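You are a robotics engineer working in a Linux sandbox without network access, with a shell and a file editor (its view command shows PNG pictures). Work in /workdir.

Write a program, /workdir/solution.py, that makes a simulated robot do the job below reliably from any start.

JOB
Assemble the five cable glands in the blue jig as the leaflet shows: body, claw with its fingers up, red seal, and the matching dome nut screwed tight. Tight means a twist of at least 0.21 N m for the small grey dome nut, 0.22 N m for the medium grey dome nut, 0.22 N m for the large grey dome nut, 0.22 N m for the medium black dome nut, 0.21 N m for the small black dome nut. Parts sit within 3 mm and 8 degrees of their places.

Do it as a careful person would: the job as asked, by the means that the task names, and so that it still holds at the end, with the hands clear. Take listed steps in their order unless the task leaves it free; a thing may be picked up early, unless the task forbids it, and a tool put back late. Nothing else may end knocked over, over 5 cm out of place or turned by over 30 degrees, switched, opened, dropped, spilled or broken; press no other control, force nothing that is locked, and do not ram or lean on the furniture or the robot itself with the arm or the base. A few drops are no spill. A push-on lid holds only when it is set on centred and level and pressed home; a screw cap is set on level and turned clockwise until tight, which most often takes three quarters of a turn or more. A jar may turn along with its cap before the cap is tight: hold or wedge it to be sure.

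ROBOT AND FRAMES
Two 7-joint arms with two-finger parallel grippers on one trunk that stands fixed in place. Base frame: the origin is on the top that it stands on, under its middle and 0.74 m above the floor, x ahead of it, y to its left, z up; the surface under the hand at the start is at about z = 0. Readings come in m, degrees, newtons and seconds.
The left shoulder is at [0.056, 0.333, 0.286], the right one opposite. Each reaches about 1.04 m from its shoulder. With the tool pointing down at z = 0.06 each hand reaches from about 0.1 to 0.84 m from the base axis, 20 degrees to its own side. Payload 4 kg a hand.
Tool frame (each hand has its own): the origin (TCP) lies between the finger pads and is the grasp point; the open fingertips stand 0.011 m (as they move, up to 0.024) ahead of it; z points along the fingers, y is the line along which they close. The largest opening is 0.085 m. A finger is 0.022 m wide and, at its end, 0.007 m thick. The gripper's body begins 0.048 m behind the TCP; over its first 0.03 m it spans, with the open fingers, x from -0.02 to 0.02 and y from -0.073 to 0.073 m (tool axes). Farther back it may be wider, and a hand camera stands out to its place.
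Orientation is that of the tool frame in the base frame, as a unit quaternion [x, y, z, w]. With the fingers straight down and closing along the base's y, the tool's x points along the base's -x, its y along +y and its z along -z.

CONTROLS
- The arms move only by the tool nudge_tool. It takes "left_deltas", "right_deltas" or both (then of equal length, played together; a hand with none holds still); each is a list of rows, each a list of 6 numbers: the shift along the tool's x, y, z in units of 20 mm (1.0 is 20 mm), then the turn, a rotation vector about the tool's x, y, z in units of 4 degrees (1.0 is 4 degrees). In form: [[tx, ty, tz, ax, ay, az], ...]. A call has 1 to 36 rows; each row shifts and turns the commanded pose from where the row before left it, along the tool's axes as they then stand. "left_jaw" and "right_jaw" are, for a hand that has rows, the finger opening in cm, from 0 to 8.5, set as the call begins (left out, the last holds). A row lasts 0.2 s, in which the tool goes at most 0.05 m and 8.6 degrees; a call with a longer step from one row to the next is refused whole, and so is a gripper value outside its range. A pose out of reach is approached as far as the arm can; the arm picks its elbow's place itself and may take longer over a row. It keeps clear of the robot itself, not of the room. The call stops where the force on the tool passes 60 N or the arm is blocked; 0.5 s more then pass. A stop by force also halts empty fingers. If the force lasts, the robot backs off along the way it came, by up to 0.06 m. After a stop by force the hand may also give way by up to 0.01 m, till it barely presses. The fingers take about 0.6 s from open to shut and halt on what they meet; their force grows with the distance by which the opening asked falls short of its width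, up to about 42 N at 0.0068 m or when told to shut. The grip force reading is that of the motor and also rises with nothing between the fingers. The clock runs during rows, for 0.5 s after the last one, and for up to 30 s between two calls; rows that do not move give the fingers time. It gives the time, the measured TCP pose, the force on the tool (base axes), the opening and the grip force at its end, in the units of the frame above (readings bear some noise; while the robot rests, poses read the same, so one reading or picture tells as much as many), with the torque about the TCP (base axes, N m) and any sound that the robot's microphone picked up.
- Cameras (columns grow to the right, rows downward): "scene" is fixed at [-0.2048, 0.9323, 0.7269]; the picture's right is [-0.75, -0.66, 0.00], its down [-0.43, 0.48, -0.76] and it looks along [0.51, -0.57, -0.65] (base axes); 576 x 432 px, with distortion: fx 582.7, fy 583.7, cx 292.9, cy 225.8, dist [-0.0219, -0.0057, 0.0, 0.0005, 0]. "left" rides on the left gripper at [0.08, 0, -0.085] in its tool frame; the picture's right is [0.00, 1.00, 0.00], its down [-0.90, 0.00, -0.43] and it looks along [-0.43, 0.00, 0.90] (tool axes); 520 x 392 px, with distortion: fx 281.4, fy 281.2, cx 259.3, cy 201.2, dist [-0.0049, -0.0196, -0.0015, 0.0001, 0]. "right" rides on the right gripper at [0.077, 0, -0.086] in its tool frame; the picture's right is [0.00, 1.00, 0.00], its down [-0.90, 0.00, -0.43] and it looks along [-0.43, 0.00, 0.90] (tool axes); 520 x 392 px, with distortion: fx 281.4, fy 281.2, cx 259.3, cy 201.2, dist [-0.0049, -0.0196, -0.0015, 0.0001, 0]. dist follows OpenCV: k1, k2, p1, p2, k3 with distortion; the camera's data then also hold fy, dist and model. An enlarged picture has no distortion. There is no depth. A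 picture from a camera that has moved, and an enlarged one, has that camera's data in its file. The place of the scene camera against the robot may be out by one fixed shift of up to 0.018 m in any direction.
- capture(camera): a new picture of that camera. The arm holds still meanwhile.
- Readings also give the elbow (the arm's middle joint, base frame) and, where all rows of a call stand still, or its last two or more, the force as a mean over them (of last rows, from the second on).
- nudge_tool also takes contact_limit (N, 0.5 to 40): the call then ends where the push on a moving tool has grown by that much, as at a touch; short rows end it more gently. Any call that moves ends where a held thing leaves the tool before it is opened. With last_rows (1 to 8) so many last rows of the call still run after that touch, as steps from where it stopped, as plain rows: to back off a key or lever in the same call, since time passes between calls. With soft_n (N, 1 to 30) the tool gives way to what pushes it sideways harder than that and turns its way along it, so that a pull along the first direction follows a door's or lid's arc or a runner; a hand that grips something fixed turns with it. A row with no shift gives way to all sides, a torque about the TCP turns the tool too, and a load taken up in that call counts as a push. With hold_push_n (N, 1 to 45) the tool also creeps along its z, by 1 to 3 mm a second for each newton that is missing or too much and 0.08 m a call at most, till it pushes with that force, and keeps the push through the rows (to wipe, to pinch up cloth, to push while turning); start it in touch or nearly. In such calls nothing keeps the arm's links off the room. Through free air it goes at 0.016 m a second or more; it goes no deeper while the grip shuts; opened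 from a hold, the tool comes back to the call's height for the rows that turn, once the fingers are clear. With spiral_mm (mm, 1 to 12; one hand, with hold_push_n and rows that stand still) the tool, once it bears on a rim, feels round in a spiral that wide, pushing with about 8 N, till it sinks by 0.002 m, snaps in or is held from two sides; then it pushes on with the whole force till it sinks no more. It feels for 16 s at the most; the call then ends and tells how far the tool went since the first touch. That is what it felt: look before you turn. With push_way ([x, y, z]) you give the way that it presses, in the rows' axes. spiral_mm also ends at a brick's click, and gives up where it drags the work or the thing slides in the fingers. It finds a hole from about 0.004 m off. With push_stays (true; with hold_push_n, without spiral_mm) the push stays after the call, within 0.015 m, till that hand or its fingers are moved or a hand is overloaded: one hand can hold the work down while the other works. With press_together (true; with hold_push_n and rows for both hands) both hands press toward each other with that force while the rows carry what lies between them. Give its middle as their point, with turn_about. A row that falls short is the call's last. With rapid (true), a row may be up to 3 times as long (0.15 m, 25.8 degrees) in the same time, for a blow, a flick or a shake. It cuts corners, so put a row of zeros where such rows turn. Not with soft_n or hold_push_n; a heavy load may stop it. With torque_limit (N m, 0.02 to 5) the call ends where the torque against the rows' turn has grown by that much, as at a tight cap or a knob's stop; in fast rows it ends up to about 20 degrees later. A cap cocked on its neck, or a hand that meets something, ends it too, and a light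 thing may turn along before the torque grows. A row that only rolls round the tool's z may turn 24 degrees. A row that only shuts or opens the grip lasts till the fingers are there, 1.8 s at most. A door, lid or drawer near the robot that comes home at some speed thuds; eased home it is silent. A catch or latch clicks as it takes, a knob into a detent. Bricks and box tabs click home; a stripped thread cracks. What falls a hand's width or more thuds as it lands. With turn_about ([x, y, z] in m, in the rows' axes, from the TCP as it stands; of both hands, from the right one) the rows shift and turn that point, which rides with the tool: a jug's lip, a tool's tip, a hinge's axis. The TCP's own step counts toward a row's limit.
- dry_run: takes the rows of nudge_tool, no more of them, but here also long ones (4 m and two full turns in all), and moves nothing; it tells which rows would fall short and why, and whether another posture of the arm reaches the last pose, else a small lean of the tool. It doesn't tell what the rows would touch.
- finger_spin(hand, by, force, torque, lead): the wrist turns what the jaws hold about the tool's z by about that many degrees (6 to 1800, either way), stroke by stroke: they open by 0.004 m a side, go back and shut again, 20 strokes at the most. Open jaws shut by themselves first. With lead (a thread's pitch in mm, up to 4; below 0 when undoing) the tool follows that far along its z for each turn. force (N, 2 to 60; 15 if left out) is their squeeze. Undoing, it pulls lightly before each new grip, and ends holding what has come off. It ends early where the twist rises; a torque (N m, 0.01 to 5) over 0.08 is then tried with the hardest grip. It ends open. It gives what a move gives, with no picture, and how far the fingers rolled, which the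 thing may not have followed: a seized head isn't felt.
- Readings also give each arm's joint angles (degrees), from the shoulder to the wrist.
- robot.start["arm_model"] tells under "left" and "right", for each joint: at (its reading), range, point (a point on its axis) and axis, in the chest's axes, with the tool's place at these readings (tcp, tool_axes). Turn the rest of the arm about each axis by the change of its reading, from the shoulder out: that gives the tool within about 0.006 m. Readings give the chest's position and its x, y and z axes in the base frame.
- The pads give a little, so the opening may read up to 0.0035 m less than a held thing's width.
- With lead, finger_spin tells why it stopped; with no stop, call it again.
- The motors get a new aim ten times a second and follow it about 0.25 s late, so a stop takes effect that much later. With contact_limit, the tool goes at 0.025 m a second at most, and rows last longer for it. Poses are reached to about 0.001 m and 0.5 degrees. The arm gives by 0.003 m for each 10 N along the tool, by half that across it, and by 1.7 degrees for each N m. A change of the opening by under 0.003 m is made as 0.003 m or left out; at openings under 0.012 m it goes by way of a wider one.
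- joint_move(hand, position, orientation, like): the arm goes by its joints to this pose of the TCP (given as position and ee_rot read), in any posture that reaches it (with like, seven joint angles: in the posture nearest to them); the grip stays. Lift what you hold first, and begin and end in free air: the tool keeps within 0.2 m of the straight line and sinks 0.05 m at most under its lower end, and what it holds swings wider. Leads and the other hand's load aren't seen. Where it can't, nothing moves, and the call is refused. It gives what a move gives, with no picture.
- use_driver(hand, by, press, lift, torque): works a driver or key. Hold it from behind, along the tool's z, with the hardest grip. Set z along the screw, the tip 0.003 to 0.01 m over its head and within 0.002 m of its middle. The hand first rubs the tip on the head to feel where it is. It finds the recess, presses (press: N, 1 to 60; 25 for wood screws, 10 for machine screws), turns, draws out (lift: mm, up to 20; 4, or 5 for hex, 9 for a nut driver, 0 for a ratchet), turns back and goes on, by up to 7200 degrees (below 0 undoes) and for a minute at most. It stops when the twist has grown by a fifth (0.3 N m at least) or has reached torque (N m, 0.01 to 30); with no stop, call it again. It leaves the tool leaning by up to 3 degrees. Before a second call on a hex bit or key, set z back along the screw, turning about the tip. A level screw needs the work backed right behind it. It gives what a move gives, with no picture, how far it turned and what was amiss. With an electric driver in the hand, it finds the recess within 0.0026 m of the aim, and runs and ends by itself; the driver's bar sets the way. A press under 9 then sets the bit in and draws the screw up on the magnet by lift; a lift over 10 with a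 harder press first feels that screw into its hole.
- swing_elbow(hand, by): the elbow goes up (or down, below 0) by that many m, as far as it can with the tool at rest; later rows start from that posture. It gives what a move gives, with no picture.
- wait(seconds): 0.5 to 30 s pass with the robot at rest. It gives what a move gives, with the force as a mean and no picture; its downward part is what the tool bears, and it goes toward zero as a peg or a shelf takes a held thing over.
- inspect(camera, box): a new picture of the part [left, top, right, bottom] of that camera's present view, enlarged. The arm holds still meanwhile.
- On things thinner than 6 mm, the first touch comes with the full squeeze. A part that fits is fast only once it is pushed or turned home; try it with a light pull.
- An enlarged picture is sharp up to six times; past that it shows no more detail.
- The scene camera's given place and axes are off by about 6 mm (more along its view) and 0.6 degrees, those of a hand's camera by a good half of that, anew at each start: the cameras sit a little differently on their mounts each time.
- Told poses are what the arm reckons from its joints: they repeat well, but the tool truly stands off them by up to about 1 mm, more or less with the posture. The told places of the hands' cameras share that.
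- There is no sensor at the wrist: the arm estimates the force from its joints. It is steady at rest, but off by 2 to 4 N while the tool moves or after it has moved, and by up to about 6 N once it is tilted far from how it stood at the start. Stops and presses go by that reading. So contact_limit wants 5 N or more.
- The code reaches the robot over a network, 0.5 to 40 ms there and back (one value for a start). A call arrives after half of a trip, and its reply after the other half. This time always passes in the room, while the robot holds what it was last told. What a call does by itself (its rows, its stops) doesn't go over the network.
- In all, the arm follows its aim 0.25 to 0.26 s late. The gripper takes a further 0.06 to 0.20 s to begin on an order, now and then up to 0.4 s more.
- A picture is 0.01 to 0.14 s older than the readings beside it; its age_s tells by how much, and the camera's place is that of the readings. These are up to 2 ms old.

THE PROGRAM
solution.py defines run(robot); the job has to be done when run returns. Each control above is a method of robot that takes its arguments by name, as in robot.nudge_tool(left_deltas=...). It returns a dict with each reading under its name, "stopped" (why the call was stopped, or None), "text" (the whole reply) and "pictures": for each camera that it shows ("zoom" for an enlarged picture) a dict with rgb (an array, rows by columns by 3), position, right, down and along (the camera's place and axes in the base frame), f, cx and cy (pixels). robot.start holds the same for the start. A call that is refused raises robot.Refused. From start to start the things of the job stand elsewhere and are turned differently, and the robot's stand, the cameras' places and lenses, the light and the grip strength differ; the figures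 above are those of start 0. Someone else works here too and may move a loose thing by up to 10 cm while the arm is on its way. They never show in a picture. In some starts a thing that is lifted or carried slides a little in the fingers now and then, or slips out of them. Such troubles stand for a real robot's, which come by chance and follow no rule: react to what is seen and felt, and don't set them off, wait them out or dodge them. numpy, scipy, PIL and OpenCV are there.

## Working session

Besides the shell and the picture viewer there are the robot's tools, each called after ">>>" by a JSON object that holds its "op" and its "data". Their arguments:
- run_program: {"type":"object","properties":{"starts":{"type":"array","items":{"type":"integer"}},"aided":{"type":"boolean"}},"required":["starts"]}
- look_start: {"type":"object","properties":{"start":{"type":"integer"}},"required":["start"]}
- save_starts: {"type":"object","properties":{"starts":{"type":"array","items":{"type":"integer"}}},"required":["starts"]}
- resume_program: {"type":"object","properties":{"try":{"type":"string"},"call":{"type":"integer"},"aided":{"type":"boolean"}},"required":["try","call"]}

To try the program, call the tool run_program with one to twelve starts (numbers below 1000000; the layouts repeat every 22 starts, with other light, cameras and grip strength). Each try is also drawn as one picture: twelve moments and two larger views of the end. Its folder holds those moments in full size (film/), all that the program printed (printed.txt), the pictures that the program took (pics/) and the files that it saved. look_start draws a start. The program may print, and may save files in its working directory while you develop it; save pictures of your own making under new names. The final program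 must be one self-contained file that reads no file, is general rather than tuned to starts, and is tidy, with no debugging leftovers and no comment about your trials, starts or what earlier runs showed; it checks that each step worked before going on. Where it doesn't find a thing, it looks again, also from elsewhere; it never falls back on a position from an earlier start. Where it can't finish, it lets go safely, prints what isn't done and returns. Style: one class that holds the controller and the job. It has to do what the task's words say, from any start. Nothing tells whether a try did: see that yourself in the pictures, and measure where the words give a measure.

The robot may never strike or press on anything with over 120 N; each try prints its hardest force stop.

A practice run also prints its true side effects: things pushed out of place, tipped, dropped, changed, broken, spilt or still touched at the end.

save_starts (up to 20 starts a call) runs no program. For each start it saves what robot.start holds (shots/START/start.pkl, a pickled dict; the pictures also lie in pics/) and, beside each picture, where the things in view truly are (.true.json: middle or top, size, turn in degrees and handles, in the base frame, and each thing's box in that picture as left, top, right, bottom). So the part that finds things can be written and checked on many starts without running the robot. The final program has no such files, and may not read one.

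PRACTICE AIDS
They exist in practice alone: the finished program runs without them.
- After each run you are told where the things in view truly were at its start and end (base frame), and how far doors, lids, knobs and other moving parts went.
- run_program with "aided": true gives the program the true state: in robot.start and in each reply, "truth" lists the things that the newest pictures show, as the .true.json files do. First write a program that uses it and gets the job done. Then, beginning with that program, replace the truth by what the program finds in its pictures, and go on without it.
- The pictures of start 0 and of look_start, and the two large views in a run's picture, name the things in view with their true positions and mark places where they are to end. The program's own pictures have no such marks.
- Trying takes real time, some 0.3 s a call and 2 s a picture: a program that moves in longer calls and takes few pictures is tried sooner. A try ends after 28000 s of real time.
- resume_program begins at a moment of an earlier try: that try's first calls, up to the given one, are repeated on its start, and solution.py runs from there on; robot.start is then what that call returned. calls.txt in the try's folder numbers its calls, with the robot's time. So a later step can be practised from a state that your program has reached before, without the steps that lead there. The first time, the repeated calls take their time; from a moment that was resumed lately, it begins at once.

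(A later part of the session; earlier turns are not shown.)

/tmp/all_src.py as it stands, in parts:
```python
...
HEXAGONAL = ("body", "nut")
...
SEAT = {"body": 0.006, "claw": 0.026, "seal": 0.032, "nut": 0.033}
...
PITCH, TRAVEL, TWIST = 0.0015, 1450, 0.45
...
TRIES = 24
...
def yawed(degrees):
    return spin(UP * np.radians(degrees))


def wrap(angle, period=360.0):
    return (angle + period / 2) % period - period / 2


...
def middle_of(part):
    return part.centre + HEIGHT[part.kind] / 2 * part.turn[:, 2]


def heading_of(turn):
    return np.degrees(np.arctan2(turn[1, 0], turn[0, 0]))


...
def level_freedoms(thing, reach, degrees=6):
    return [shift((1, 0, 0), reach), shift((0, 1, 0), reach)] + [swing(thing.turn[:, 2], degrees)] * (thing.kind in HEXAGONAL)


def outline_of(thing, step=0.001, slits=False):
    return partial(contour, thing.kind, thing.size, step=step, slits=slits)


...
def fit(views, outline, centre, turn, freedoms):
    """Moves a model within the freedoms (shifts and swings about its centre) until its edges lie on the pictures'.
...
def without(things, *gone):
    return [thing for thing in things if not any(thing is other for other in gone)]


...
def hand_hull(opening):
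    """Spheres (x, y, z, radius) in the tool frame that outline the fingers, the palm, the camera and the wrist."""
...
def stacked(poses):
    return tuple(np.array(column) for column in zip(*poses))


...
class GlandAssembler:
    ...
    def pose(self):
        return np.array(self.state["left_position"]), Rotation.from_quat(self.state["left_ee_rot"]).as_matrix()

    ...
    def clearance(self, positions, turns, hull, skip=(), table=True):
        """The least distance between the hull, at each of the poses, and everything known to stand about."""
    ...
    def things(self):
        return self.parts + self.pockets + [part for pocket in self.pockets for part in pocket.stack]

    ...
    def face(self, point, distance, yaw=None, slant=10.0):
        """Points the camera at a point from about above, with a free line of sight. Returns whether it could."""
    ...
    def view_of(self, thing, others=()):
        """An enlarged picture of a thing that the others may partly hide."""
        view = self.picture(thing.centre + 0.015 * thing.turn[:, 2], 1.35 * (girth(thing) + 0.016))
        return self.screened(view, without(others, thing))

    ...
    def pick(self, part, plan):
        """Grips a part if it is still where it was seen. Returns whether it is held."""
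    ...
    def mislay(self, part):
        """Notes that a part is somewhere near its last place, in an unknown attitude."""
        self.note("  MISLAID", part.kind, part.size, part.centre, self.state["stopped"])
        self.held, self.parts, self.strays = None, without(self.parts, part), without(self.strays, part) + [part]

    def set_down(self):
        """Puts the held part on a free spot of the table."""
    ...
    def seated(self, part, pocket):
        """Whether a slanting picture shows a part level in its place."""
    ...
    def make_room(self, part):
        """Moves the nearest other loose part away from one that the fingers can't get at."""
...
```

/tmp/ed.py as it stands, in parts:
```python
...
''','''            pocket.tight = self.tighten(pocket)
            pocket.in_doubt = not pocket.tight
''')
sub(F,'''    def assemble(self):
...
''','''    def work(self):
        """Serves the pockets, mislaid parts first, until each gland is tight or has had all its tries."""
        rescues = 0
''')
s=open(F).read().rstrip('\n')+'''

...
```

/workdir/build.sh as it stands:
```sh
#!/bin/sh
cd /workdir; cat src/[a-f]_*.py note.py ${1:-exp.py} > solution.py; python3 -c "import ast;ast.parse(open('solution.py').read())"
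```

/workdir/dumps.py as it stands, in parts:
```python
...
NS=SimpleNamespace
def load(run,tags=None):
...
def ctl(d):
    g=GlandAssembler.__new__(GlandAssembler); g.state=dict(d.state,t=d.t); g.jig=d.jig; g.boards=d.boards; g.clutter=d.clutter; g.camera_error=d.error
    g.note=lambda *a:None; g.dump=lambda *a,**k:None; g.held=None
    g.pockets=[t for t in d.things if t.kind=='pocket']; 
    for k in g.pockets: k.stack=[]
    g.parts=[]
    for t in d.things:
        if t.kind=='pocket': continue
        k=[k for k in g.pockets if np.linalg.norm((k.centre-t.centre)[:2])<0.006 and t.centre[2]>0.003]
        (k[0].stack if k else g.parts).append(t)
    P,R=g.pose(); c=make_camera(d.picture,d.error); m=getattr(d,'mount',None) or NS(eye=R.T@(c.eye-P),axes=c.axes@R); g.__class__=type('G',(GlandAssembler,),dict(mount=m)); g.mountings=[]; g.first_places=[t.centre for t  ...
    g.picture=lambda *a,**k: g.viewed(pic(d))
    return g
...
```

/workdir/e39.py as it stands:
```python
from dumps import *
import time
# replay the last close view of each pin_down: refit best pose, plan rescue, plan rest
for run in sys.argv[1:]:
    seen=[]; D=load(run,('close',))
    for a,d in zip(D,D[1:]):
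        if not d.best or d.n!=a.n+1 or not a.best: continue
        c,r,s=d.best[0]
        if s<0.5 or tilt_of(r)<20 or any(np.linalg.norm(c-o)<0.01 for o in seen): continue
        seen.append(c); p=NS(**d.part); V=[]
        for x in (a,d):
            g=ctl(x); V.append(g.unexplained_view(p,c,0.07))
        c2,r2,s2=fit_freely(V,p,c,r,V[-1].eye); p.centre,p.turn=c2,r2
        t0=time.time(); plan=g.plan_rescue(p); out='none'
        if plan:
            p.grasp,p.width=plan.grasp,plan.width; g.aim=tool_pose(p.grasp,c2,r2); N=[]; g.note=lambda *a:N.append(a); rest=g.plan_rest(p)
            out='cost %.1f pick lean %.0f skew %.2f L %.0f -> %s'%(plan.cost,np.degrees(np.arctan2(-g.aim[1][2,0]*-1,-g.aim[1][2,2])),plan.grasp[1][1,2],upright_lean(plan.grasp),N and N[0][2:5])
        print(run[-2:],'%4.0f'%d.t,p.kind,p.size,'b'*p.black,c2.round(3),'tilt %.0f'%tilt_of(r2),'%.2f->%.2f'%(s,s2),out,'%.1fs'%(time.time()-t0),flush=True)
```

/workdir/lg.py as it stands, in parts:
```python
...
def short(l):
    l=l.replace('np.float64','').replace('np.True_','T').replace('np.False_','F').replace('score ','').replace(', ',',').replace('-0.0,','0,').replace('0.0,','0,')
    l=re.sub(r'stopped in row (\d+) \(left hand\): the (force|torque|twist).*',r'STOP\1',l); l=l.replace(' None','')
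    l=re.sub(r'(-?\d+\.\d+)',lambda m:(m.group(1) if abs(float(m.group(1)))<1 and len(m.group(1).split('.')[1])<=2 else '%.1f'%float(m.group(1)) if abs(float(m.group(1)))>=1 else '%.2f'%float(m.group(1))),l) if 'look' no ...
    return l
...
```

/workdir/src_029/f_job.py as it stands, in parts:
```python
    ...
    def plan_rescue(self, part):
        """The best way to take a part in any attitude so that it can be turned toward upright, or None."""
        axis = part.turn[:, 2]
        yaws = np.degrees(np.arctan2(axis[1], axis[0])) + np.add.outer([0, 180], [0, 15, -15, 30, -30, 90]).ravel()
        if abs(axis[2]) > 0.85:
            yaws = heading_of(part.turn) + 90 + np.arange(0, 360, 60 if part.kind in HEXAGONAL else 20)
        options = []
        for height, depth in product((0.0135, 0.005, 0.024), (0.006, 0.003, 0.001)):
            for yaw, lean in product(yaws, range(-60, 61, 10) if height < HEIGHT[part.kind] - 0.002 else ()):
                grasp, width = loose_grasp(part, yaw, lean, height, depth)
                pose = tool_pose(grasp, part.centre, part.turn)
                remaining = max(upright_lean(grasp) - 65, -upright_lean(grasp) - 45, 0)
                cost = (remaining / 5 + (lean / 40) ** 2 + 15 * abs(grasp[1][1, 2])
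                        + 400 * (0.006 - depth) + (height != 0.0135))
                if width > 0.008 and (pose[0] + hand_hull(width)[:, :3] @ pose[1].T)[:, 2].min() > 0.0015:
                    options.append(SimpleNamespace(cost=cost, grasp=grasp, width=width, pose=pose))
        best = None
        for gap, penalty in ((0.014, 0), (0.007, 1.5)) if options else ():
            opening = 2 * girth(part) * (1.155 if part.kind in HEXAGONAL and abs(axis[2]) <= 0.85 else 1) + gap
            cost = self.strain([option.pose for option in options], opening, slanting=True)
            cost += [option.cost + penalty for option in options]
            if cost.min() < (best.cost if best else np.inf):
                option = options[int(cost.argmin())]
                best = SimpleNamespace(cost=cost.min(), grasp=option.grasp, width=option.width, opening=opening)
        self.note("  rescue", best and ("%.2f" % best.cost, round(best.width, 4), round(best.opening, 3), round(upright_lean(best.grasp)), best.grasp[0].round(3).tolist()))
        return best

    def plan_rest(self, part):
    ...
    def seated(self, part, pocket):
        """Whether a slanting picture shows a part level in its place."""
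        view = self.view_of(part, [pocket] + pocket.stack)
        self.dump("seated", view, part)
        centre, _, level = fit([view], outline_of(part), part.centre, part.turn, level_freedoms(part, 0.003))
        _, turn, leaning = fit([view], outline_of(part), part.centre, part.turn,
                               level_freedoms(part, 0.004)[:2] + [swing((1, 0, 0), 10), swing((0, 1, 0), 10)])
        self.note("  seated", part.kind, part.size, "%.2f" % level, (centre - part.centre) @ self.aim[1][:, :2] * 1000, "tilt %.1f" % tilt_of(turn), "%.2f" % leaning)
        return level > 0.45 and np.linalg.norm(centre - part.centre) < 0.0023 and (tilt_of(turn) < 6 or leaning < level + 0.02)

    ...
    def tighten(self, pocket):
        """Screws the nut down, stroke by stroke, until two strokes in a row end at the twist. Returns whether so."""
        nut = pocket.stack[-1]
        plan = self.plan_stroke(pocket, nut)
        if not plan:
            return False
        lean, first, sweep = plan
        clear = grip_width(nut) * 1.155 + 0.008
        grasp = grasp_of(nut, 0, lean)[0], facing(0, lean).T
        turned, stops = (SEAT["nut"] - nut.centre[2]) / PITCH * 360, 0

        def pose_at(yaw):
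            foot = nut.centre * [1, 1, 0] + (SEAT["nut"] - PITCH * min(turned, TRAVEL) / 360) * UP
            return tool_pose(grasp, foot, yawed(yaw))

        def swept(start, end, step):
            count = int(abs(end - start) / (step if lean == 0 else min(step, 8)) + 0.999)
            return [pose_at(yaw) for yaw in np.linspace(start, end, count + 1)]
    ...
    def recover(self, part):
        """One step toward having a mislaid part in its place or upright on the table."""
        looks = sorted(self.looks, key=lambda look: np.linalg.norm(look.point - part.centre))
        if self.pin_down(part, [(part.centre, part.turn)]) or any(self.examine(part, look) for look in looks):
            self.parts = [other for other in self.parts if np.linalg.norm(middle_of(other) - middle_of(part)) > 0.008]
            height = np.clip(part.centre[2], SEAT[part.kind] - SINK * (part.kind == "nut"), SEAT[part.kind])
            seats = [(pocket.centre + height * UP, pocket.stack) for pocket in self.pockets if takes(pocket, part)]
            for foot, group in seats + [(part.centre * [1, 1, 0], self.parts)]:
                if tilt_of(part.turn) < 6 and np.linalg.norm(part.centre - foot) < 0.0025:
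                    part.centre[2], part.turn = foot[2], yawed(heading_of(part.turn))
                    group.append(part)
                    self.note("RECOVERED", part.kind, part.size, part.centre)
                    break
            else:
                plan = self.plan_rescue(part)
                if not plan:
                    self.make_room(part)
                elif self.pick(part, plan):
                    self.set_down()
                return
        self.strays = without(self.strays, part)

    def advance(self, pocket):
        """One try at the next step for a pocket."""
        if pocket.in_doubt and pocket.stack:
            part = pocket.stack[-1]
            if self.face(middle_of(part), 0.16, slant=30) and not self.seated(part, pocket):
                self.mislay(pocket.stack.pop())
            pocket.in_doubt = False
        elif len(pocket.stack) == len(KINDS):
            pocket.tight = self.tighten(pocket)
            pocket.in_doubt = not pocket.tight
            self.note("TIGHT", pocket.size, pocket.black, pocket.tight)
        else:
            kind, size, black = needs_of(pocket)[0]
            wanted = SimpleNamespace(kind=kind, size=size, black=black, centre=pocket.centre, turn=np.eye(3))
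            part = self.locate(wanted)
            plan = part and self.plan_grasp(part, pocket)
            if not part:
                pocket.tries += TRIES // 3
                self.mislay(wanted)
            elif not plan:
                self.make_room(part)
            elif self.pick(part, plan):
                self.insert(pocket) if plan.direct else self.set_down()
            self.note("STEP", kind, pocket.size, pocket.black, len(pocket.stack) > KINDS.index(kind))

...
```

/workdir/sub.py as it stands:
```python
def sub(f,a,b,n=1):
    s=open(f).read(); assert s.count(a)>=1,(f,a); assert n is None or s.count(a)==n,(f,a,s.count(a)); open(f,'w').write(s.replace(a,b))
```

```bash
cd /workdir && cat >> ed.py <<'EOF'
sub(F,'''        centre, _, level = fit([view], outline_of(part), part.centre, part.turn, level_freedoms(part, 0.003))
''','''        centre, rotation, level = fit([view], outline_of(part), part.centre, part.turn, level_freedoms(part, 0.003, 15))
''')
sub(F,'''        _, turn, leaning = fit([view], outline_of(part), part.centre, part.turn,
''','''        if level > 0.45:
            part.turn = rotation
        _, turn, leaning = fit([view], outline_of(part), part.centre, part.turn,
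''')
sub(F,'''            part = pocket.stack[-1]
            if self.face(middle_of(part), 0.16, slant=30) and not self.seated(part, pocket):
                self.mislay(pocket.stack.pop())
''','''            part = pocket.stack[-1]
            screwed_on = part.centre[2] < SEAT[part.kind] - PITCH
            if self.face(middle_of(part), 0.16, slant=30) and not self.seated(part, pocket) and not screwed_on:
                self.mislay(pocket.stack.pop())
''')
sub(F,'''            pocket.in_doubt = not pocket.tight
''','''            pocket.in_doubt, pocket.tries = not pocket.tight, pocket.tries + TRIES // 6
''')
sub(F,'''        """Serves the pockets, mislaid parts first, until each gland is tight or has had all its tries."""
        rescues = 0
        while True:
''','''        """Serves the pockets, mislaid parts first, until each gland is tight or has had all its tries."""
        rescues = 0
        while self.state["t"] < TIME_LIMIT:
''')
sub(F,'''                cost = (remaining / 5 + (lean / 40) ** 2 + 15 * abs(grasp[1][1, 2])
                        + 400 * (0.006 - depth) + (height != 0.0135))
''','''                tried = sum(np.linalg.norm(pose[0] - p) < 0.004 and np.linalg.norm(pose[1] - r) < 0.3 for p, r in self.rescues)
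                cost = (remaining / 5 + (lean / 40) ** 2 + 15 * abs(grasp[1][1, 2])
                        + 400 * (0.006 - depth) + (height != 0.0135) + 3 * tried)
''')
sub(F,'''            cost += [option.cost + penalty for option in options]
            if cost.min() < (best.cost if best else np.inf):
                option = options[int(cost.argmin())]
                best = SimpleNamespace(cost=cost.min(), grasp=option.grasp, width=option.width, opening=opening)
''','''            cost += [option.cost + penalty for option in options]
            for i in np.argsort(cost):
                if cost[i] >= (best.cost if best else np.inf):
                    break
                if self.clearance(*stacked([options[i].pose]), hand_hull(options[i].width), self.things())[0] > 0.0005:
                    best = SimpleNamespace(**{**vars(options[i]), "cost": cost[i], "opening": opening})
''')
sub(F,'''                if not plan:
                    self.make_room(part)
                elif self.pick(part, plan):
                    self.set_down()
                return
''','''                if not plan:
                    return self.make_room(part)
                self.rescues.append(plan.pose)
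                return self.pick(part, plan) and self.set_down()
''')
sub(F,'''        self.strays = without(self.strays, part)

    def advance''','''        self.strays = without(self.strays, part)
        return None

    def advance''')
sub('dumps.py','g.held=None\n','g.held=None; g.rescues=[]\n')
EOF
python3 ed.py && ./build.sh && (python3 mock.py 1 & python3 mock.py 3 & python3 e39.py 029_start53 026_start22 026_start26 026_start27 026_start28 027_start26 027_start27 027_start28 027_start31; wait)
```

```text
All five glands are assembled and tight.
3 placed 20 tight 5 t 1078 calls 545 pics 198 staged 3 cpu 9 []
All five glands are assembled and tight.
1 placed 20 tight 5 t 1059 calls 537 pics 193 staged 2 cpu 9 []Traceback (most recent call last):
  File "/workdir/e39.py", line 16, in <module>
    p.grasp,p.width=plan.grasp,plan.width; g.aim=tool_pose(p.grasp,c2,r2); N=[]; g.note=lambda *a:N.append(a); rest=g.plan_rest(p)
                                                                                                                    ~~~~~~~~~~~^^^
  File "/tmp/all_src.py", line 1389, in plan_rest
    if np.isfinite(cost[i]) and self.route(poses[i][0] + self.carry_height() * UP, poses[i][1]) is not None:
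                                ~~~~~~~~~~^^^^^^^^^^^^^^^^^^^^^^^^^^^^^^^^^^^^^^^^^^^^^^^^^^^^^
  File "/tmp/all_src.py", line 1503, in route
    hull = self.hull()
  File "/tmp/all_src.py", line 921, in hull
    hull = hand_hull(max(self.opening, self.state["left_grip_width"]))
                         ^^^^^^^^^^^^
AttributeError: 'G' object has no attribute 'opening'
```

```bash
cd /workdir && sed -i 's/g.rescues=\[\]/g.rescues=[]; g.opening=0.03/' dumps.py && cat > e51.py <<'EOF'
from dumps import *
rows=[]
for run in sys.argv[1:]:
    for d in load(run,('seated',)):
        p=NS(**d.part)
        if p.kind not in HEXAGONAL: continue
        g=ctl(d); pk=min(g.pockets,key=lambda k:np.linalg.norm((k.centre-p.centre)[:2]))
        others=[pk]+[t for t in pk.stack if t.kind!=p.kind]
        v=g.view_of(p,others)
        out=[]
        for deg,off in ((6,0),(15,0),(30,0),(30,22)):
            c,r,s=fit([v],outline_of(p),p.centre,p.turn@yawed(off),level_freedoms(p,0.003,deg))
            out+=[s,wrap(heading_of(r)-heading_of(p.turn),60),np.linalg.norm(c-p.centre)*1000]
        rows.append(out)
        if np.ptp(out[::3])>0.04 or abs(out[1])>3: print(run,d.t,p.kind,p.size,p.black,np.round(out,2))
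R=np.array(rows); print(len(R),np.round(np.abs(R).mean(0),2))
EOF
python3 e51.py 028_start4{0,1,2,3,4,5,6,7} & python3 e39.py 029_start53 026_start22 026_start26 026_start27 026_start28 027_start26 027_start27 027_start28 027_start31; wait
```

```text
53  168 body 0  [0.278 0.556 0.026] tilt 88 0.69->0.68 cost 4.9 pick lean -10 skew 0.00 L 78 -> (1, 13, 'gap 0.027') 1.7s
53 3300 nut 1 b [0.294 0.509 0.037] tilt 77 0.53->0.00 cost 0.9 pick lean -10 skew -0.00 L 67 -> [] 2.2s
22  390 claw 2  [0.292 0.396 0.027] tilt 174 0.75->0.00 none 0.4s
22  756 seal 1  [0.181 0.571 0.016] tilt 178 0.90->0.00 cost 18.9 pick lean -40 skew 0.04 L 140 -> (1, 20, 'gap 0.083') 0.8s
22 1295 seal 1  [0.171 0.569 0.017] tilt 177 0.89->0.89 cost 19.1 pick lean -40 skew 0.06 L 140 -> (1, 21, 'gap 0.083') 0.8s
22 2023 seal 1  [0.397 0.644 0.01 ] tilt 74 0.81->0.78 cost 0.3 pick lean -10 skew 0.00 L 64 -> (1, 11, 'gap 0.051') 0.9s
22 2117 seal 1  [0.295 0.32  0.042] tilt 31 0.57->0.56 cost 0.2 pick lean -10 skew 0.01 L -41 -> (1, 21, 'gap 0.013') 1.5s
22 2194 seal 0  [0.348 0.279 0.005] tilt 75 0.75->0.72 cost 1.3 pick lean -10 skew 0.00 L 65 -> (1, 14, 'gap 0.126') 0.5s
26  100 body 2  [0.359 0.333 0.032] tilt 180 0.73->0.86 cost 16.2 pick lean -40 skew 0.00 L 140 -> (1, 28, 'gap 0.013') 1.1s
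26  174 body 2  [0.528 0.159 0.031] tilt 180 0.69->0.82 cost 15.5 pick lean -50 skew -0.00 L 130 -> (1, 23, 'gap 0.079') 1.0s
26  224 body 2  [0.521 0.151 0.031] tilt 180 0.62->0.82 cost 15.5 pick lean -50 skew 0.00 L 130 -> (1, 23, 'gap 0.077') 1.1s
26  883 body 0  [0.401 0.484 0.03 ] tilt 179 0.69->0.00 cost 16.1 pick lean -50 skew -0.01 L 130 -> (1, 27, 'gap 0.027') 0.9s
26  935 body 0  [0.419 0.58  0.022] tilt 105 0.64->0.71 cost 1.2 pick lean -40 skew -0.00 L 65 -> (3, 16, 'gap 0.030') 3.5s
028_start40 88.7 body 2 False [ 0.72 -0.46  0.32  0.72 -0.19  0.31  0.72 -0.19  0.31  0.57 16.97  0.36]
028_start40 108.3 body 1 False [7.300e-01 1.000e-02 2.300e-01 7.300e-01 1.000e-02 2.300e-01 7.300e-01
 1.000e-02 2.300e-01 6.200e-01 1.596e+01 2.000e-01]
028_start40 162.0 body 1 True [ 0.74  0.72  0.17  0.74  0.62  0.17  0.74  0.62  0.17  0.61 20.99  0.17]
028_start40 186.7 body 0 False [ 0.74  0.03  0.61  0.74  0.03  0.61  0.74  0.03  0.61  0.59 17.32  0.59]
028_start40 207.2 body 0 True [ 0.73  0.44  0.36  0.73  0.44  0.36  0.73  0.44  0.36  0.56 17.35  0.48]
028_start40 504.8 nut 2 False [ 0.82  0.1   0.24  0.82  0.1   0.24  0.82  0.07  0.27  0.55 16.12  0.37]
028_start40 598.8 nut 2 False [ 0.87  1.33  0.84  0.87  1.23  0.85  0.87  1.32  0.83  0.57 28.33  0.95]
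028_start40 630.1 nut 1 False [0.84 0.05 0.85 0.84 0.05 0.85 0.84 0.04 0.85 0.66 2.8  0.89]
028_start40 727.2 nut 1 False [ 0.87 -0.12  0.76  0.87 -0.12  0.76  0.87 -0.11  0.77  0.57 12.93  0.81]
028_start40 747.6 nut 1 True [ 0.84 -0.13  0.4   0.84 -0.13  0.4   0.84 -0.07  0.39  0.77  1.54  0.3 ]
028_start40 861.6 nut 0 False [0.86 0.06 0.27 0.86 0.06 0.27 0.85 0.06 0.28 0.71 2.4  0.31]
028_start40 960.1 nut 0 False [0.87 0.98 0.12 0.87 0.9  0.12 0.87 0.98 0.13 0.78 2.68 0.1 ]
028_start41 91.6 body 2 False [ 0.73  0.26  0.49  0.73  0.26  0.49  0.73  0.26  0.49  0.61 16.8   0.49]
028_start41 128.9 body 1 False [ 0.75  0.09  0.25  0.75  0.09  0.25  0.75  0.09  0.25  0.61 21.64  0.36]
028_start41 146.0 body 1 True [ 0.71  0.08  0.24  0.71  0.08  0.24  0.71  0.08  0.24  0.58 16.23  0.23]
028_start41 164.3 body 0 False [ 0.73 -0.22  0.41  0.73 -0.22  0.41  0.73 -0.22  0.41  0.57 17.97  0.41]
028_start41 235.7 body 0 True [ 0.42  6.78  3.12  0.41 10.09  3.09  0.41 10.09  3.09  0.39 10.93  3.11]
028_start41 237.3 body 0 True [ 0.42  8.87  3.05  0.38 10.37  3.08  0.38 10.37  3.08  0.42  9.98  3.04]
028_start41 308.8 body 0 True [ 0.71 -0.86  0.5   0.71 -0.82  0.5   0.71 -0.82  0.5   0.56 17.66  0.48]
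028_start41 577.9 nut 2 False [ 0.84 -0.07  0.2   0.84 -0.07  0.2   0.84 -0.08  0.22  0.54 15.07  0.24]
028_start41 673.9 nut 2 False [ 0.83  0.18  0.11  0.83  0.18  0.11  0.84  0.23  0.14  0.59 19.75  0.04]
028_start41 696.3 nut 1 False [ 0.82 -0.17  0.56  0.82 -0.15  0.56  0.82 -0.13  0.57  0.72  1.87  0.55]
028_start41 789.1 nut 1 False [ 0.86 -0.33  0.1   0.86 -0.33  0.1   0.86 -0.34  0.1   0.64  4.17  0.13]
028_start41 905.0 nut 1 True [ 0.81 -0.16  0.2   0.81 -0.16  0.2   0.81 -0.23  0.24  0.65  2.69  0.16]
028_start41 1024.6 nut 0 False [0.86 0.87 0.4  0.86 0.88 0.4  0.86 0.89 0.4  0.78 2.54 0.37]
028_start41 1056.4 nut 0 True [ 0.77 -0.13  0.44  0.77 -0.14  0.44  0.77 -0.14  0.44  0.48 24.65  0.31]
028_start42 100.6 body 2 False [ 0.85 -0.25  0.75  0.85 -0.25  0.75  0.85 -0.25  0.75  0.68 27.11  0.81]
028_start42 119.1 body 1 False [ 0.82  0.07  0.3   0.82  0.07  0.3   0.82  0.07  0.3   0.66 27.07  0.31]
028_start42 138.8 body 1 True [ 0.76 -0.31  0.58  0.76 -0.31  0.58  0.76 -0.31  0.58  0.63 16.16  0.58]
028_start42 157.1 body 0 False [ 0.75  0.32  0.57  0.75  0.32  0.57  0.75  0.32  0.57  0.6  22.17  0.56]
028_start42 179.0 body 0 True [ 0.79  0.26  0.39  0.79  0.26  0.39  0.79  0.26  0.39  0.65 17.17  0.4 ]
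028_start42 571.3 nut 2 False [  0.9    0.8    0.44   0.9    0.76   0.45   0.9    0.8    0.44   0.63
 -16.11   0.47]
028_start42 797.9 nut 1 True [  0.86   0.61   0.22   0.86   0.49   0.23   0.87   0.47   0.28   0.53
 -15.69   0.16]
028_start43 91.3 body 2 False [ 0.74 -0.48  0.17  0.74 -0.37  0.17  0.74 -0.37  0.17  0.62 11.97  0.13]
028_start43 110.3 body 1 False [ 0.75  0.16  0.31  0.75  0.16  0.31  0.75  0.16  0.31  0.61 17.14  0.32]
028_start43 132.9 body 1 True [ 0.69 -1.01  0.3   0.68 -0.92  0.3   0.68 -0.92  0.3   0.57 21.46  0.2 ]
028_start43 151.3 body 0 False [ 0.7   0.08  0.31  0.7   0.08  0.31  0.7   0.08  0.31  0.54 22.64  0.26]
028_start43 175.7 body 0 True [ 0.7   0.87  0.32  0.7   0.72  0.32  0.7   0.72  0.32  0.56 21.75  0.35]
028_start43 507.8 nut 2 False [ 0.82  0.02  0.56  0.82  0.02  0.56  0.82 -0.    0.56  0.55 19.8   0.64]
028_start43 602.3 nut 2 False [ 0.88  0.84  0.28  0.88  0.82  0.31  0.88  0.83  0.3   0.59 19.66  0.31]
028_start43 624.6 nut 1 False [ 0.8  -0.18  1.02  0.8  -0.18  1.02  0.8  -0.15  1.02  0.6   3.22  1.08]
028_start43 717.8 nut 1 False [ 0.82  0.58  0.68  0.82  0.56  0.68  0.82  0.56  0.69  0.56 14.72  0.69]
028_start43 738.5 nut 1 True [ 0.79 -0.1   0.27  0.79 -0.1   0.27  0.8  -0.09  0.29  0.74  1.59  0.4 ]
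028_start43 833.5 nut 1 True [0.76 0.11 0.88 0.76 0.11 0.88 0.76 0.12 0.87 0.68 1.53 0.97]
028_start43 853.2 nut 0 False [ 0.83 -0.22  0.65  0.83 -0.22  0.65  0.83 -0.23  0.65  0.64  3.38  0.65]
028_start44 87.7 body 2 False [ 0.79  0.12  0.74  0.79  0.12  0.74  0.79  0.12  0.74  0.69 11.84  0.67]
028_start44 106.5 body 1 False [ 0.75  0.16  0.16  0.75  0.15  0.16  0.75  0.15  0.16  0.64 16.56  0.17]
028_start44 159.1 body 1 True [ 0.76  0.32  0.15  0.76  0.32  0.15  0.76  0.32  0.15  0.64 16.38  0.17]
028_start44 190.7 body 0 False [ 0.81 -1.25  0.51  0.79 -0.96  0.52  0.79 -0.96  0.52  0.63 27.16  0.57]
028_start44 211.2 body 0 True [ 0.73  0.4   0.47  0.73  0.4   0.47  0.73  0.41  0.47  0.59 21.95  0.51]
028_start44 555.0 nut 2 False [  0.87   0.19   0.58   0.87   0.19   0.58   0.87   0.18   0.57   0.58
 -20.6    0.73]
028_start44 573.8 nut 1 False [0.87 0.26 0.44 0.87 0.21 0.44 0.87 0.21 0.44 0.81 1.67 0.4 ]
028_start44 662.6 nut 1 False [  0.9    1.07   0.68   0.9    1.     0.68   0.9    1.06   0.68   0.55
 -22.06   0.78]
028_start45 87.6 body 2 False [ 0.73 -0.84  0.37  0.73 -0.7   0.37  0.73 -0.7   0.37  0.63 10.95  0.39]
028_start45 125.6 body 1 False [ 0.72  0.64  0.48  0.73 -0.07  0.46  0.73 -0.07  0.46  0.61 21.68  0.49]
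028_start45 178.5 body 1 True [ 0.67  0.63  0.97  0.68  0.35  0.96  0.68  0.35  0.96  0.58 21.6   0.99]
028_start45 197.3 body 0 False [ 0.69  0.13  0.43  0.69 -0.05  0.43  0.69 -0.05  0.43  0.56 16.77  0.44]
028_start45 225.5 body 0 True [ 0.68 -0.14  0.1   0.68 -0.15  0.1   0.68 -0.15  0.1   0.57 21.69  0.08]
028_start45 498.1 nut 2 False [ 0.81  0.23  0.84  0.81  0.23  0.84  0.81  0.26  0.83  0.57 14.41  0.88]
028_start45 585.3 nut 2 False [ 0.78  0.05  0.56  0.78  0.05  0.56  0.78  0.05  0.55  0.56 16.39  0.54]
028_start45 605.7 nut 1 False [ 0.81 -0.4   0.97  0.81 -0.36  0.98  0.81 -0.37  0.97  0.73  1.6   0.97]
028_start45 697.3 nut 1 False [ 8.600e-01  2.000e-02  7.600e-01  8.600e-01  1.000e-02  7.600e-01
  8.600e-01 -3.000e-02  7.700e-01  5.700e-01  1.395e+01  8.100e-01]
028_start45 870.0 nut 0 False [ 0.76 -0.19  0.26  0.76 -0.13  0.27  0.76 -0.07  0.28  0.66  2.54  0.31]
028_start45 965.1 nut 0 False [0.87 0.06 0.82 0.87 0.12 0.82 0.87 0.12 0.84 0.75 2.51 0.87]
028_start46 92.0 body 2 False [ 0.74 -0.38  0.93  0.74 -0.38  0.93  0.74 -0.38  0.93  0.63 10.56  0.93]
028_start46 110.7 body 1 False [ 0.72 -0.95  0.41  0.73 -0.06  0.41  0.73 -0.06  0.41  0.61 21.77  0.43]
028_start46 129.4 body 1 True [ 0.69  0.12  0.13  0.69  0.1   0.13  0.69  0.1   0.13  0.57 17.2   0.15]
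028_start46 147.7 body 0 False [ 0.73 -2.56  0.04  0.72 -2.74  0.05  0.72 -1.83  0.04  0.58 18.15  0.09]
028_start46 176.7 body 0 True [ 0.75 -0.77  0.2   0.75 -0.67  0.2   0.75 -0.67  0.2   0.58 21.98  0.21]
028_start46 797.9 nut 2 False [ 0.79 -0.05  0.92  0.79 -0.05  0.92  0.79 -0.15  0.89  0.55 17.26  1.1 ]
028_start46 886.4 nut 2 False [ 0.84 -0.1   0.2   0.84 -0.1   0.2   0.83 -0.09  0.25  0.59 18.29  0.29]
028_start46 929.5 nut 1 False [0.79 0.01 0.37 0.79 0.01 0.37 0.79 0.02 0.35 0.68 2.25 0.44]
028_start46 1015.5 nut 1 False [ 0.8  -0.06  0.95  0.8  -0.06  0.95  0.81 -0.05  0.92  0.57 14.82  0.9 ]
028_start46 1037.5 nut 1 True [0.83 0.1  0.29 0.83 0.1  0.29 0.82 0.07 0.31 0.78 1.52 0.32]
028_start46 1143.6 nut 0 False [ 0.82 -0.1   0.46  0.82 -0.1   0.46  0.83 -0.05  0.44  0.69  2.73  0.44]
028_start46 1230.3 nut 0 False [ 0.81 -0.04  0.67  0.81 -0.04  0.67  0.81 -0.04  0.67  0.66  3.75  0.55]
028_start47 156.7 body 2 False [ 0.77 -0.34  0.87  0.77 -0.34  0.87  0.77 -0.34  0.87  0.7  16.36  1.01]
028_start47 177.6 body 1 False [ 0.78 -0.93  0.56  0.79  0.    0.55  0.79  0.    0.55  0.66 17.19  0.59]
028_start4726 1072 body 0 b [0.437 0.292 0.021] tilt 105 0.59->0.67 cost 6.9 pick lean -40 skew -0.25 L 66 -> (1, 30, 'gap 0.013') 1.4s
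 195.9 body 1 True [  0.51   1.12   2.41   0.52   0.71   2.41   0.52   0.72   2.41   0.44
 -18.18   2.49]
028_start47 198.2 body 1 True [ 0.49 -2.01  1.86  0.48 -2.17  1.85  0.49 -0.7   1.78  0.4  26.27  1.89]
028_start47 266.9 body 1 True [ 0.8   0.32  0.6   0.79  0.04  0.61  0.79  0.04  0.61  0.67 16.34  0.65]
028_start47 286.4 body 0 False [ 0.78 -0.18  0.45  0.78 -0.18  0.45  0.78 -0.18  0.45  0.63 17.91  0.42]
028_start47 305.9 body 0 True [ 0.72 -0.9   0.51  0.73 -0.29  0.5   0.73 -0.29  0.5   0.6  21.7   0.51]
028_start47 717.3 nut 2 False [0.85 0.45 0.46 0.85 0.45 0.46 0.86 0.45 0.47 0.74 2.48 0.5 ]
028_start47 885.3 nut 1 False [0.82 0.75 0.01 0.82 0.72 0.01 0.82 0.75 0.01 0.74 2.77 0.08]
028_start47 1019.5 nut 0 False [ 0.83 -0.2   0.4   0.83 -0.2   0.4   0.84 -0.19  0.4   0.74  2.46  0.32]
124 [0.78 0.53 0.54 0.78 0.54 0.54 0.78 0.51 0.54 0.67 9.96 0.55]
26 1274 claw 1  [0.409 0.473 0.014] tilt 83 0.61->0.58 cost 11.4 pick lean -50 skew 0.50 L 32 -> (0.3, 14, 'gap 0.011') 1.4s
26 1341 claw 1  [0.393 0.489 0.015] tilt 90 0.78->0.79 cost 1.3 pick lean -20 skew -0.00 L 70 -> (1, 20, 'gap 0.014') 1.0s
26 1470 claw 1  [0.294 0.322 0.035] tilt 40 0.59->0.56 cost 1.3 pick lean 10 skew -0.00 L 50 -> (1, 8, 'gap 0.020') 0.5s
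26 1551 claw 1  [0.371 0.197 0.016] tilt 96 0.68->0.65 cost 0.9 pick lean -30 skew -0.00 L 66 -> (3, 30, 'gap 0.011') 1.0s
26 1650 claw 0  [0.292 0.549 0.028] tilt 173 0.58->0.31 none 0.5s
26 1758 claw 0  [0.184 0.531 0.019] tilt 180 0.75->0.78 cost 17.0 pick lean -40 skew -0.00 L 140 -> (1, 26, 'gap 0.076') 0.5s
26 1797 claw 0  [0.183 0.632 0.01 ] tilt 90 0.76->0.74 cost 1.8 pick lean -30 skew 0.00 L 60 -> (1, 27, 'gap 0.039') 0.4s
26 2066 claw 0  [0.126 0.337 0.01 ] tilt 88 0.65->0.67 none 0.1s
26 2764 seal 0  [0.35  0.356 0.004] tilt 74 0.78->0.82 cost 1.3 pick lean -10 skew 0.00 L 64 -> (1, 16, 'gap 0.107') 0.4s
26 3002 nut 1 b [0.329 0.426 0.013] tilt 37 0.60->0.61 cost 0.6 pick lean -20 skew 0.00 L 17 -> (1, 13, 'gap 0.028') 0.7s
27  204 body 1 b [0.099 0.53  0.031] tilt 180 0.54->0.69 cost 15.1 pick lean -50 skew -0.00 L 130 -> (1, 33, 'gap 0.028') 0.3s
27  268 body 1 b [0.406 0.544 0.031] tilt 180 0.55->0.68 cost 15.4 pick lean -50 skew -0.01 L 130 -> (1, 30, 'gap 0.016') 0.7s
27  328 body 1 b [0.447 0.551 0.031] tilt 180 0.55->0.70 cost 15.3 pick lean -50 skew -0.01 L 130 -> (1, 32, 'gap 0.022') 0.7s
27  397 body 1 b [0.436 0.541 0.031] tilt 180 0.54->0.66 cost 15.5 pick lean -50 skew 0.00 L 130 -> (3, 19, 'gap 0.024') 0.7s
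27  948 body 0 b [0.355 0.523 0.02 ] tilt 105 0.56->0.66 cost 4.6 pick lean -30 skew 0.00 L 75 -> (3, 30, 'gap 0.017') 1.4s
27 1018 body 0 b [0.389 0.561 0.021] tilt 105 0.62->0.68 cost 1.3 pick lean -40 skew 0.00 L 65 -> (3, 40, 'gap 0.011') 1.4s
27 1262 claw 2  [0.161 0.582 0.017] tilt 179 0.53->0.74 cost 18.2 pick lean -40 skew 0.01 L 139 -> (1, 23, 'gap 0.030') 0.7s
27 1428 claw 0  [0.193 0.423 0.01 ] tilt 92 0.72->0.72 cost 15.0 pick lean -20 skew 0.00 L -112 -> (1, 20, 'gap 0.050') 1.0s
27 1465 claw 0  [0.162 0.621 0.01 ] tilt 90 0.72->0.71 cost 9.1 pick lean 0 skew 0.00 L -90 -> (1, 17, 'gap 0.038') 1.2s
27 1522 claw 0  [0.15  0.619 0.01 ] tilt 89 0.74->0.71 cost 2.4 pick lean -20 skew 0.00 L 69 -> (1, 15, 'gap 0.091') 0.6s
27 1947 claw 0  [0.347 0.342 0.01 ] tilt 89 0.77->0.73 cost 1.8 pick lean -30 skew -0.00 L 59 -> (3, 21, 'gap 0.008') 0.5s
27 2024 seal 2  [0.292 0.418 0.031] tilt 136 0.73->0.71 cost 19.0 pick lean 0 skew 0.00 L 136 -> (1, 26, 'gap 0.028') 0.5s
27 2083 seal 2  [0.13  0.617 0.025] tilt 168 0.63->0.63 cost 17.8 pick lean -40 skew 0.16 L 132 -> (1, 19, 'gap 0.091') 1.1s
27 2159 seal 1  [0.289 0.572 0.041] tilt 25 0.54->0.37 cost 0.9 pick lean 0 skew 0.05 L 25 -> (1, 16, 'gap 0.017') 1.5s
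27 2267 seal 1  [0.401 0.618 0.01 ] tilt 71 0.65->0.66 cost 0.4 pick lean -10 skew 0.00 L 61 -> (1, 13, 'gap 0.038') 0.9s
27 2378 claw 1  [0.291 0.572 0.027] tilt 178 0.67->0.33 none 0.5s
27 2821 seal 0  [0.202 0.628 0.007] tilt 73 0.63->0.69 cost 2.8 pick lean 0 skew 0.00 L 73 -> (1, 23, 'gap 0.084') 0.5s
27 2851 seal 0  [0.151 0.648 0.006] tilt 74 0.71->0.73 cost 0.3 pick lean -10 skew 0.00 L 64 -> (1, 13, 'gap 0.097') 0.5s
27 2960 nut 2  [0.399 0.5   0.029] tilt 169 0.90->0.87 cost 14.5 pick lean -40 skew -0.04 L 130 -> (1, 22, 'gap 0.116') 0.3s
27 3000 nut 2  [0.397 0.708 0.025] tilt 180 0.90->0.90 cost 18.8 pick lean -30 skew -0.00 L 150 -> (1, 37, 'gap 0.014') 0.3s
27 3044 nut 2  [0.406 0.703 0.026] tilt 179 0.89->0.89 cost 20.8 pick lean -20 skew -0.01 L 160 -> (1, 38, 'gap 0.019') 0.3s
27 3091 nut 2  [0.231 0.735 0.025] tilt 179 0.90->0.90 cost 16.0 pick lean -50 skew -0.01 L 130 -> (1, 30, 'gap 0.113') 0.5s
27 3129 nut 2  [0.22  0.7   0.025] tilt 179 0.91->0.91 cost 16.0 pick lean -50 skew -0.01 L 130 -> (1, 30, 'gap 0.103') 0.4s
27 3163 nut 2  [0.137 0.728 0.025] tilt 180 0.91->0.90 cost 16.0 pick lean -50 skew 0.01 L 130 -> (1, 29, 'gap 0.113') 0.4s
27 3242 nut 2  [0.155 0.731 0.026] tilt 180 0.96->0.97 cost 15.8 pick lean -50 skew -0.00 L 130 -> (1, 29, 'gap 0.113') 0.4s
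27 3434 nut 2  [0.148 0.716 0.025] tilt 179 0.73->0.76 cost 16.1 pick lean -50 skew 0.01 L 129 -> (1, 20, 'gap 0.030') 0.2s
27 3547 nut 2  [0.231 0.713 0.025] tilt 180 0.92->0.92 cost 16.1 pick lean -50 skew -0.01 L 130 -> (1, 26, 'gap 0.133') 0.4s
27 3935 nut 2  [0.213 0.689 0.026] tilt 179 0.74->0.76 cost 16.2 pick lean -50 skew -0.00 L 131 -> (1, 24, 'gap 0.140') 0.4s
27 4134 nut 2  [0.146 0.744 0.025] tilt 179 0.91->0.91 cost 16.0 pick lean -50 skew -0.01 L 130 -> (1, 19, 'gap 0.133') 0.4s
27 4312 nut 1  [0.34  0.491 0.023] tilt 92 0.67->0.71 cost 1.7 pick lean -40 skew 0.00 L 52 -> (1, 24, 'gap 0.020') 0.5s
27 4433 nut 0  [0.377 0.566 0.017] tilt 90 0.68->0.71 cost 1.0 pick lean -30 skew 0.00 L 60 -> (1, 25, 'gap 0.023') 0.9s
28  129 body 2  [0.452 0.577 0.032] tilt 180 0.65->0.84 cost 18.4 pick lean -30 skew -0.00 L 150 -> (1, 39, 'gap 0.014') 0.4s
28  197 body 2  [0.429 0.602 0.032] tilt 180 0.67->0.83 cost 16.4 pick lean -40 skew -0.00 L 140 -> (1, 26, 'gap 0.019') 0.4s
28  300 body 2  [0.446 0.593 0.032] tilt 180 0.70->0.84 cost 17.2 pick lean -40 skew 0.01 L 140 -> (1, 31, 'gap 0.014') 0.4s
28  850 body 1 b [0.185 0.595 0.032] tilt 180 0.53->0.65 cost 15.0 pick lean -50 skew -0.00 L 130 -> (1, 23, 'gap 0.119') 0.7s
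28  908 body 1 b [0.159 0.654 0.032] tilt 180 0.51->0.63 cost 15.0 pick lean -50 skew -0.00 L 130 -> (1, 25, 'gap 0.119') 0.7s
28 1033 body 1 b [0.205 0.754 0.025] tilt 105 0.66->0.00 cost 8.8 pick lean -20 skew -0.25 L 86 -> (1, 31, 'gap 0.107') 1.0s
28 1072 body 1 b [0.134 0.693 0.026] tilt 105 0.65->0.75 cost 11.1 pick lean -10 skew 0.25 L 96 -> (1, 14, 'gap 0.032') 1.2s
28 1389 body 1 b [0.074 0.631 0.026] tilt 105 0.60->0.72 cost 12.0 pick lean 0 skew -0.00 L -105 -> (1, 17, 'gap 0.032') 1.5s
28 1806 body 0  [0.396 0.628 0.02 ] tilt 103 0.66->0.00 cost 1.1 pick lean -40 skew -0.00 L 63 -> (1, 30, 'gap 0.027') 1.4s
28 1911 body 0 b [0.422 0.267 0.02 ] tilt 105 0.65->0.00 cost 8.4 pick lean -10 skew -0.00 L 95 -> (1, 36, 'gap 0.013') 1.1s
28 1948 body 0 b [0.41  0.23  0.021] tilt 105 0.67->0.73 cost 11.3 pick lean -10 skew -0.25 L 96 -> (1, 15, 'gap 0.032') 0.9s
28 2238 body 0 b [ 0.281  0.508 -0.   ] tilt 39 0.52->0.00 none 0.3s
28 2502 seal 0  [0.227 0.378 0.018] tilt 178 0.81->0.84 cost 17.6 pick lean -40 skew 0.00 L 142 -> (3, 20, 'gap 0.024') 0.4s
26   99 body 2  [0.35  0.34  0.034] tilt 171 0.91->0.87 cost 18.3 pick lean -40 skew 0.04 L 148 -> (3, 24, 'gap 0.013') 0.6s
27  137 body 1  [0.342 0.623 0.025] tilt 105 0.78->0.79 cost 2.4 pick lean -40 skew -0.00 L 65 -> (1, 18, 'gap 0.017') 1.1s
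27  504 body 0 b [0.106 0.287 0.001] tilt 80 0.53->0.00 none 0.1s
27  812 claw 1  [0.29  0.572 0.024] tilt 180 0.86->0.00 none 0.5s
28   94 body 2  [0.273 0.46  0.052] tilt 180 0.77->0.70 cost 14.3 pick lean -60 skew -0.00 L 120 -> (3, 22, 'gap 0.019') 0.8s
28  303 body 1 b [0.18  0.428 0.031] tilt 179 0.60->0.57 cost 15.7 pick lean -50 skew 0.02 L 130 -> (1, 21, 'gap 0.065') 0.6s
31  124 body 2  [0.449 0.395 0.03 ] tilt 105 0.72->0.74 cost 1.1 pick lean -40 skew -0.00 L 65 -> (1, 16, 'gap 0.078') 1.5s
31  250 body 1 b [0.389 0.358 0.031] tilt 180 0.83->0.00 cost 17.1 pick lean -40 skew 0.00 L 140 -> (1, 29, 'gap 0.012') 0.4s
31  380 body 0 b [0.418 0.323 0.02 ] tilt 105 0.78->0.00 cost 6.4 pick lean -40 skew 0.25 L 66 -> (1, 19, 'gap 0.013') 1.2s
31  680 claw 1  [0.183 0.452 0.013] tilt 90 0.76->0.74 cost 0.6 pick lean -30 skew -0.00 L 60 -> (3, 22, 'gap 0.025') 0.4s
31  790 seal 1  [0.169 0.43  0.011] tilt 75 0.78->0.79 cost 2.5 pick lean -30 skew 0.00 L 45 -> (1, 15, 'gap 0.017') 0.3s
31  942 claw 0  [0.293 0.548 0.025] tilt 165 0.55->0.24 none 0.5s
31  986 claw 0  [0.206 0.566 0.011] tilt 89 0.72->0.72 cost 1.8 pick lean -30 skew -0.00 L 59 -> (1, 17, 'gap 0.034') 0.5s
31 1273 nut 1 b [0.276 0.335 0.028] tilt 74 0.61->0.60 cost 14.1 pick lean 20 skew -0.25 L 93 -> (3, 30, 'gap 0.031') 2.3s
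```

```bash
cd /workdir && cat runs/029_start55/printed.txt | head; grep -n -v -E "lower left .* None|track 0\.[789]|hover|refine|carry|aside|seated|grip|plan|look|turn .*None|STEP.*True" runs/029_start55/log.txt | sed 's/np.float64//g' | cut -c1-230 | sed -n 8,70p
```

```text
All five glands are assembled and tight.
8:74 survey body0b(0.549,0.030):0.73 body0(0.369,0.407):0.80 body1(0.468,0.556):0.84 body1b(0.079,0.440):0.79 body2(0.431,0.255):0.90 claw0(0.419,0.412):0.81 claw0(0.244,0.580):0.72 claw1(0.166,0.378):0.74 claw1(0.153,0.261):0.73 
9:74 furniture [[[0.18, -0.61, -1.0], [0.38, -0.36, 0.27]], [[0.2, -0.61, -1.0], [0.4, -0.4, 0.27]], [[0.21, -0.56, -1.0], [0.41, -0.39, 0.27]], [[0.21, -0.21, -1.0], [0.41, 0.23, 0.27]]] [(array([ 0.274, -0.083]), 0.076)]
42:138   MISLAID body 1 [0.081, 0.44, 0.0] None
44:139   close [([0.093, 0.392, 0.03], 56, 0.24), ([0.058, 0.423, 0.006], 51, 0.16), ([0.052, 0.463, 0.01], 83, 0.16)]
45:146 examine body 1 [0.082, 0.506, 0.0] [([0.042, 0.503, -0.008], 2, 0.82), ([0.044, 0.505, 0.029], 174, 0.82), ([0.044, 0.504, 0.03], 173, 0.76)]
46:153   close [([0.043, 0.505, 0.001], 0, 0.77), ([0.044, 0.505, 0.029], 175, 0.68), ([0.052, 0.498, 0.0], 23, 0.5)]
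47:162   close [([0.043, 0.505, 0.001], 0, 0.75), ([0.044, 0.505, 0.03], 175, 0.56), ([0.052, 0.498, -0.002], 22, 0.43)]
48:162   pinned [0.043, 0.505, 0.001] tilt 0 0.75 low 1.0
49:162 RECOVERED body 1 [0.043, 0.505, 0.0]
127:314   set down [0.397, 0.262, 0.034] tilt 0 lean -26 0.8
132:326 STEP claw 1 False False
168:393   set down [0.194, 0.051, 0.034] tilt 0 lean -26 0.6
213:459   track 0.65 0.1 off [0.33, -0.4, 1.14]
272:558   stroke ((3.2390174541938763), -12, (44.95368283770716), 120)
289:734   turn 1885 w 0.0 z 0.4 [5.26, -4.38] [-0.1, -0.9, 1.5] -0.29 stopped in row 13 (left hand): the torqu
290:740   turn 1888 w 0.0 z 0.1 [0.852, -0.199] [1.1, -1.1, 0.1] -0.07 stopped in row 3 (left hand): the torque
292:742 TIGHT 2 False True
307:765   stroke ((3.598409148232828), -12, (74.95368283770716), 120)
322:925   turn 1678 w 0.0 z -0.2 [4.09, -3.34] [1.5, -0.3, 3.3] -0.02 stopped in row 16 (left hand): the torqu
323:936   turn 1760 w 0.0 z -0.8 [0.265, -0.475] [-1.6, -1.7, 1.3] -0.24 stopped in row 22 (left hand): the torqu
325:939 TIGHT 1 False True
340:957   stroke ((2.106375322171955), 0, (89.95368283770715), 180)
350:1048   turn 1469 w 0.0 z -0.8 [1.19, 1.57] [0.9, 0.2, 0.5] -0.05 stopped in row 5 (left hand): the torque
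351:1052   turn 1475 w 0.0 z 0.1 [-0.206, -0.126] [1.2, 0.4, 0.5] -0.05 stopped in row 4 (left hand): the torque
353:1054 TIGHT 1 True True
368:1074   stroke ((2.0615732227462127), 0, (89.95368283770716), 180)
378:1161   turn 1470 w 0.2 z -0.6 [1.28, 1.26] [-0.1, -1.0, 1.2] -0.12 stopped in row 5 (left hand): the torque
379:1165   turn 1476 w 0.2 z 0.0 [0.381, 0.058] [1.1, -0.5, 0.0] -0.2 stopped in row 3 (left hand): the torque
381:1167 TIGHT 0 False True
396:1188   stroke ((2.046679693373946), 0, (-285.04631716229284), 180)
406:1276   turn 1509 w 4.2 z 1.0 [0.738, -0.224] [0.4, 0.5, 1.7] 0.0 stopped in row 10 (left hand): the torqu
407:1281   turn 1511 w 4.2 z 0.1 [0.238, 0.076] [0.3, 0.0, 0.8] -0.16 stopped in row 2 (left hand): the torque
409:1283 TIGHT 0 True True
```

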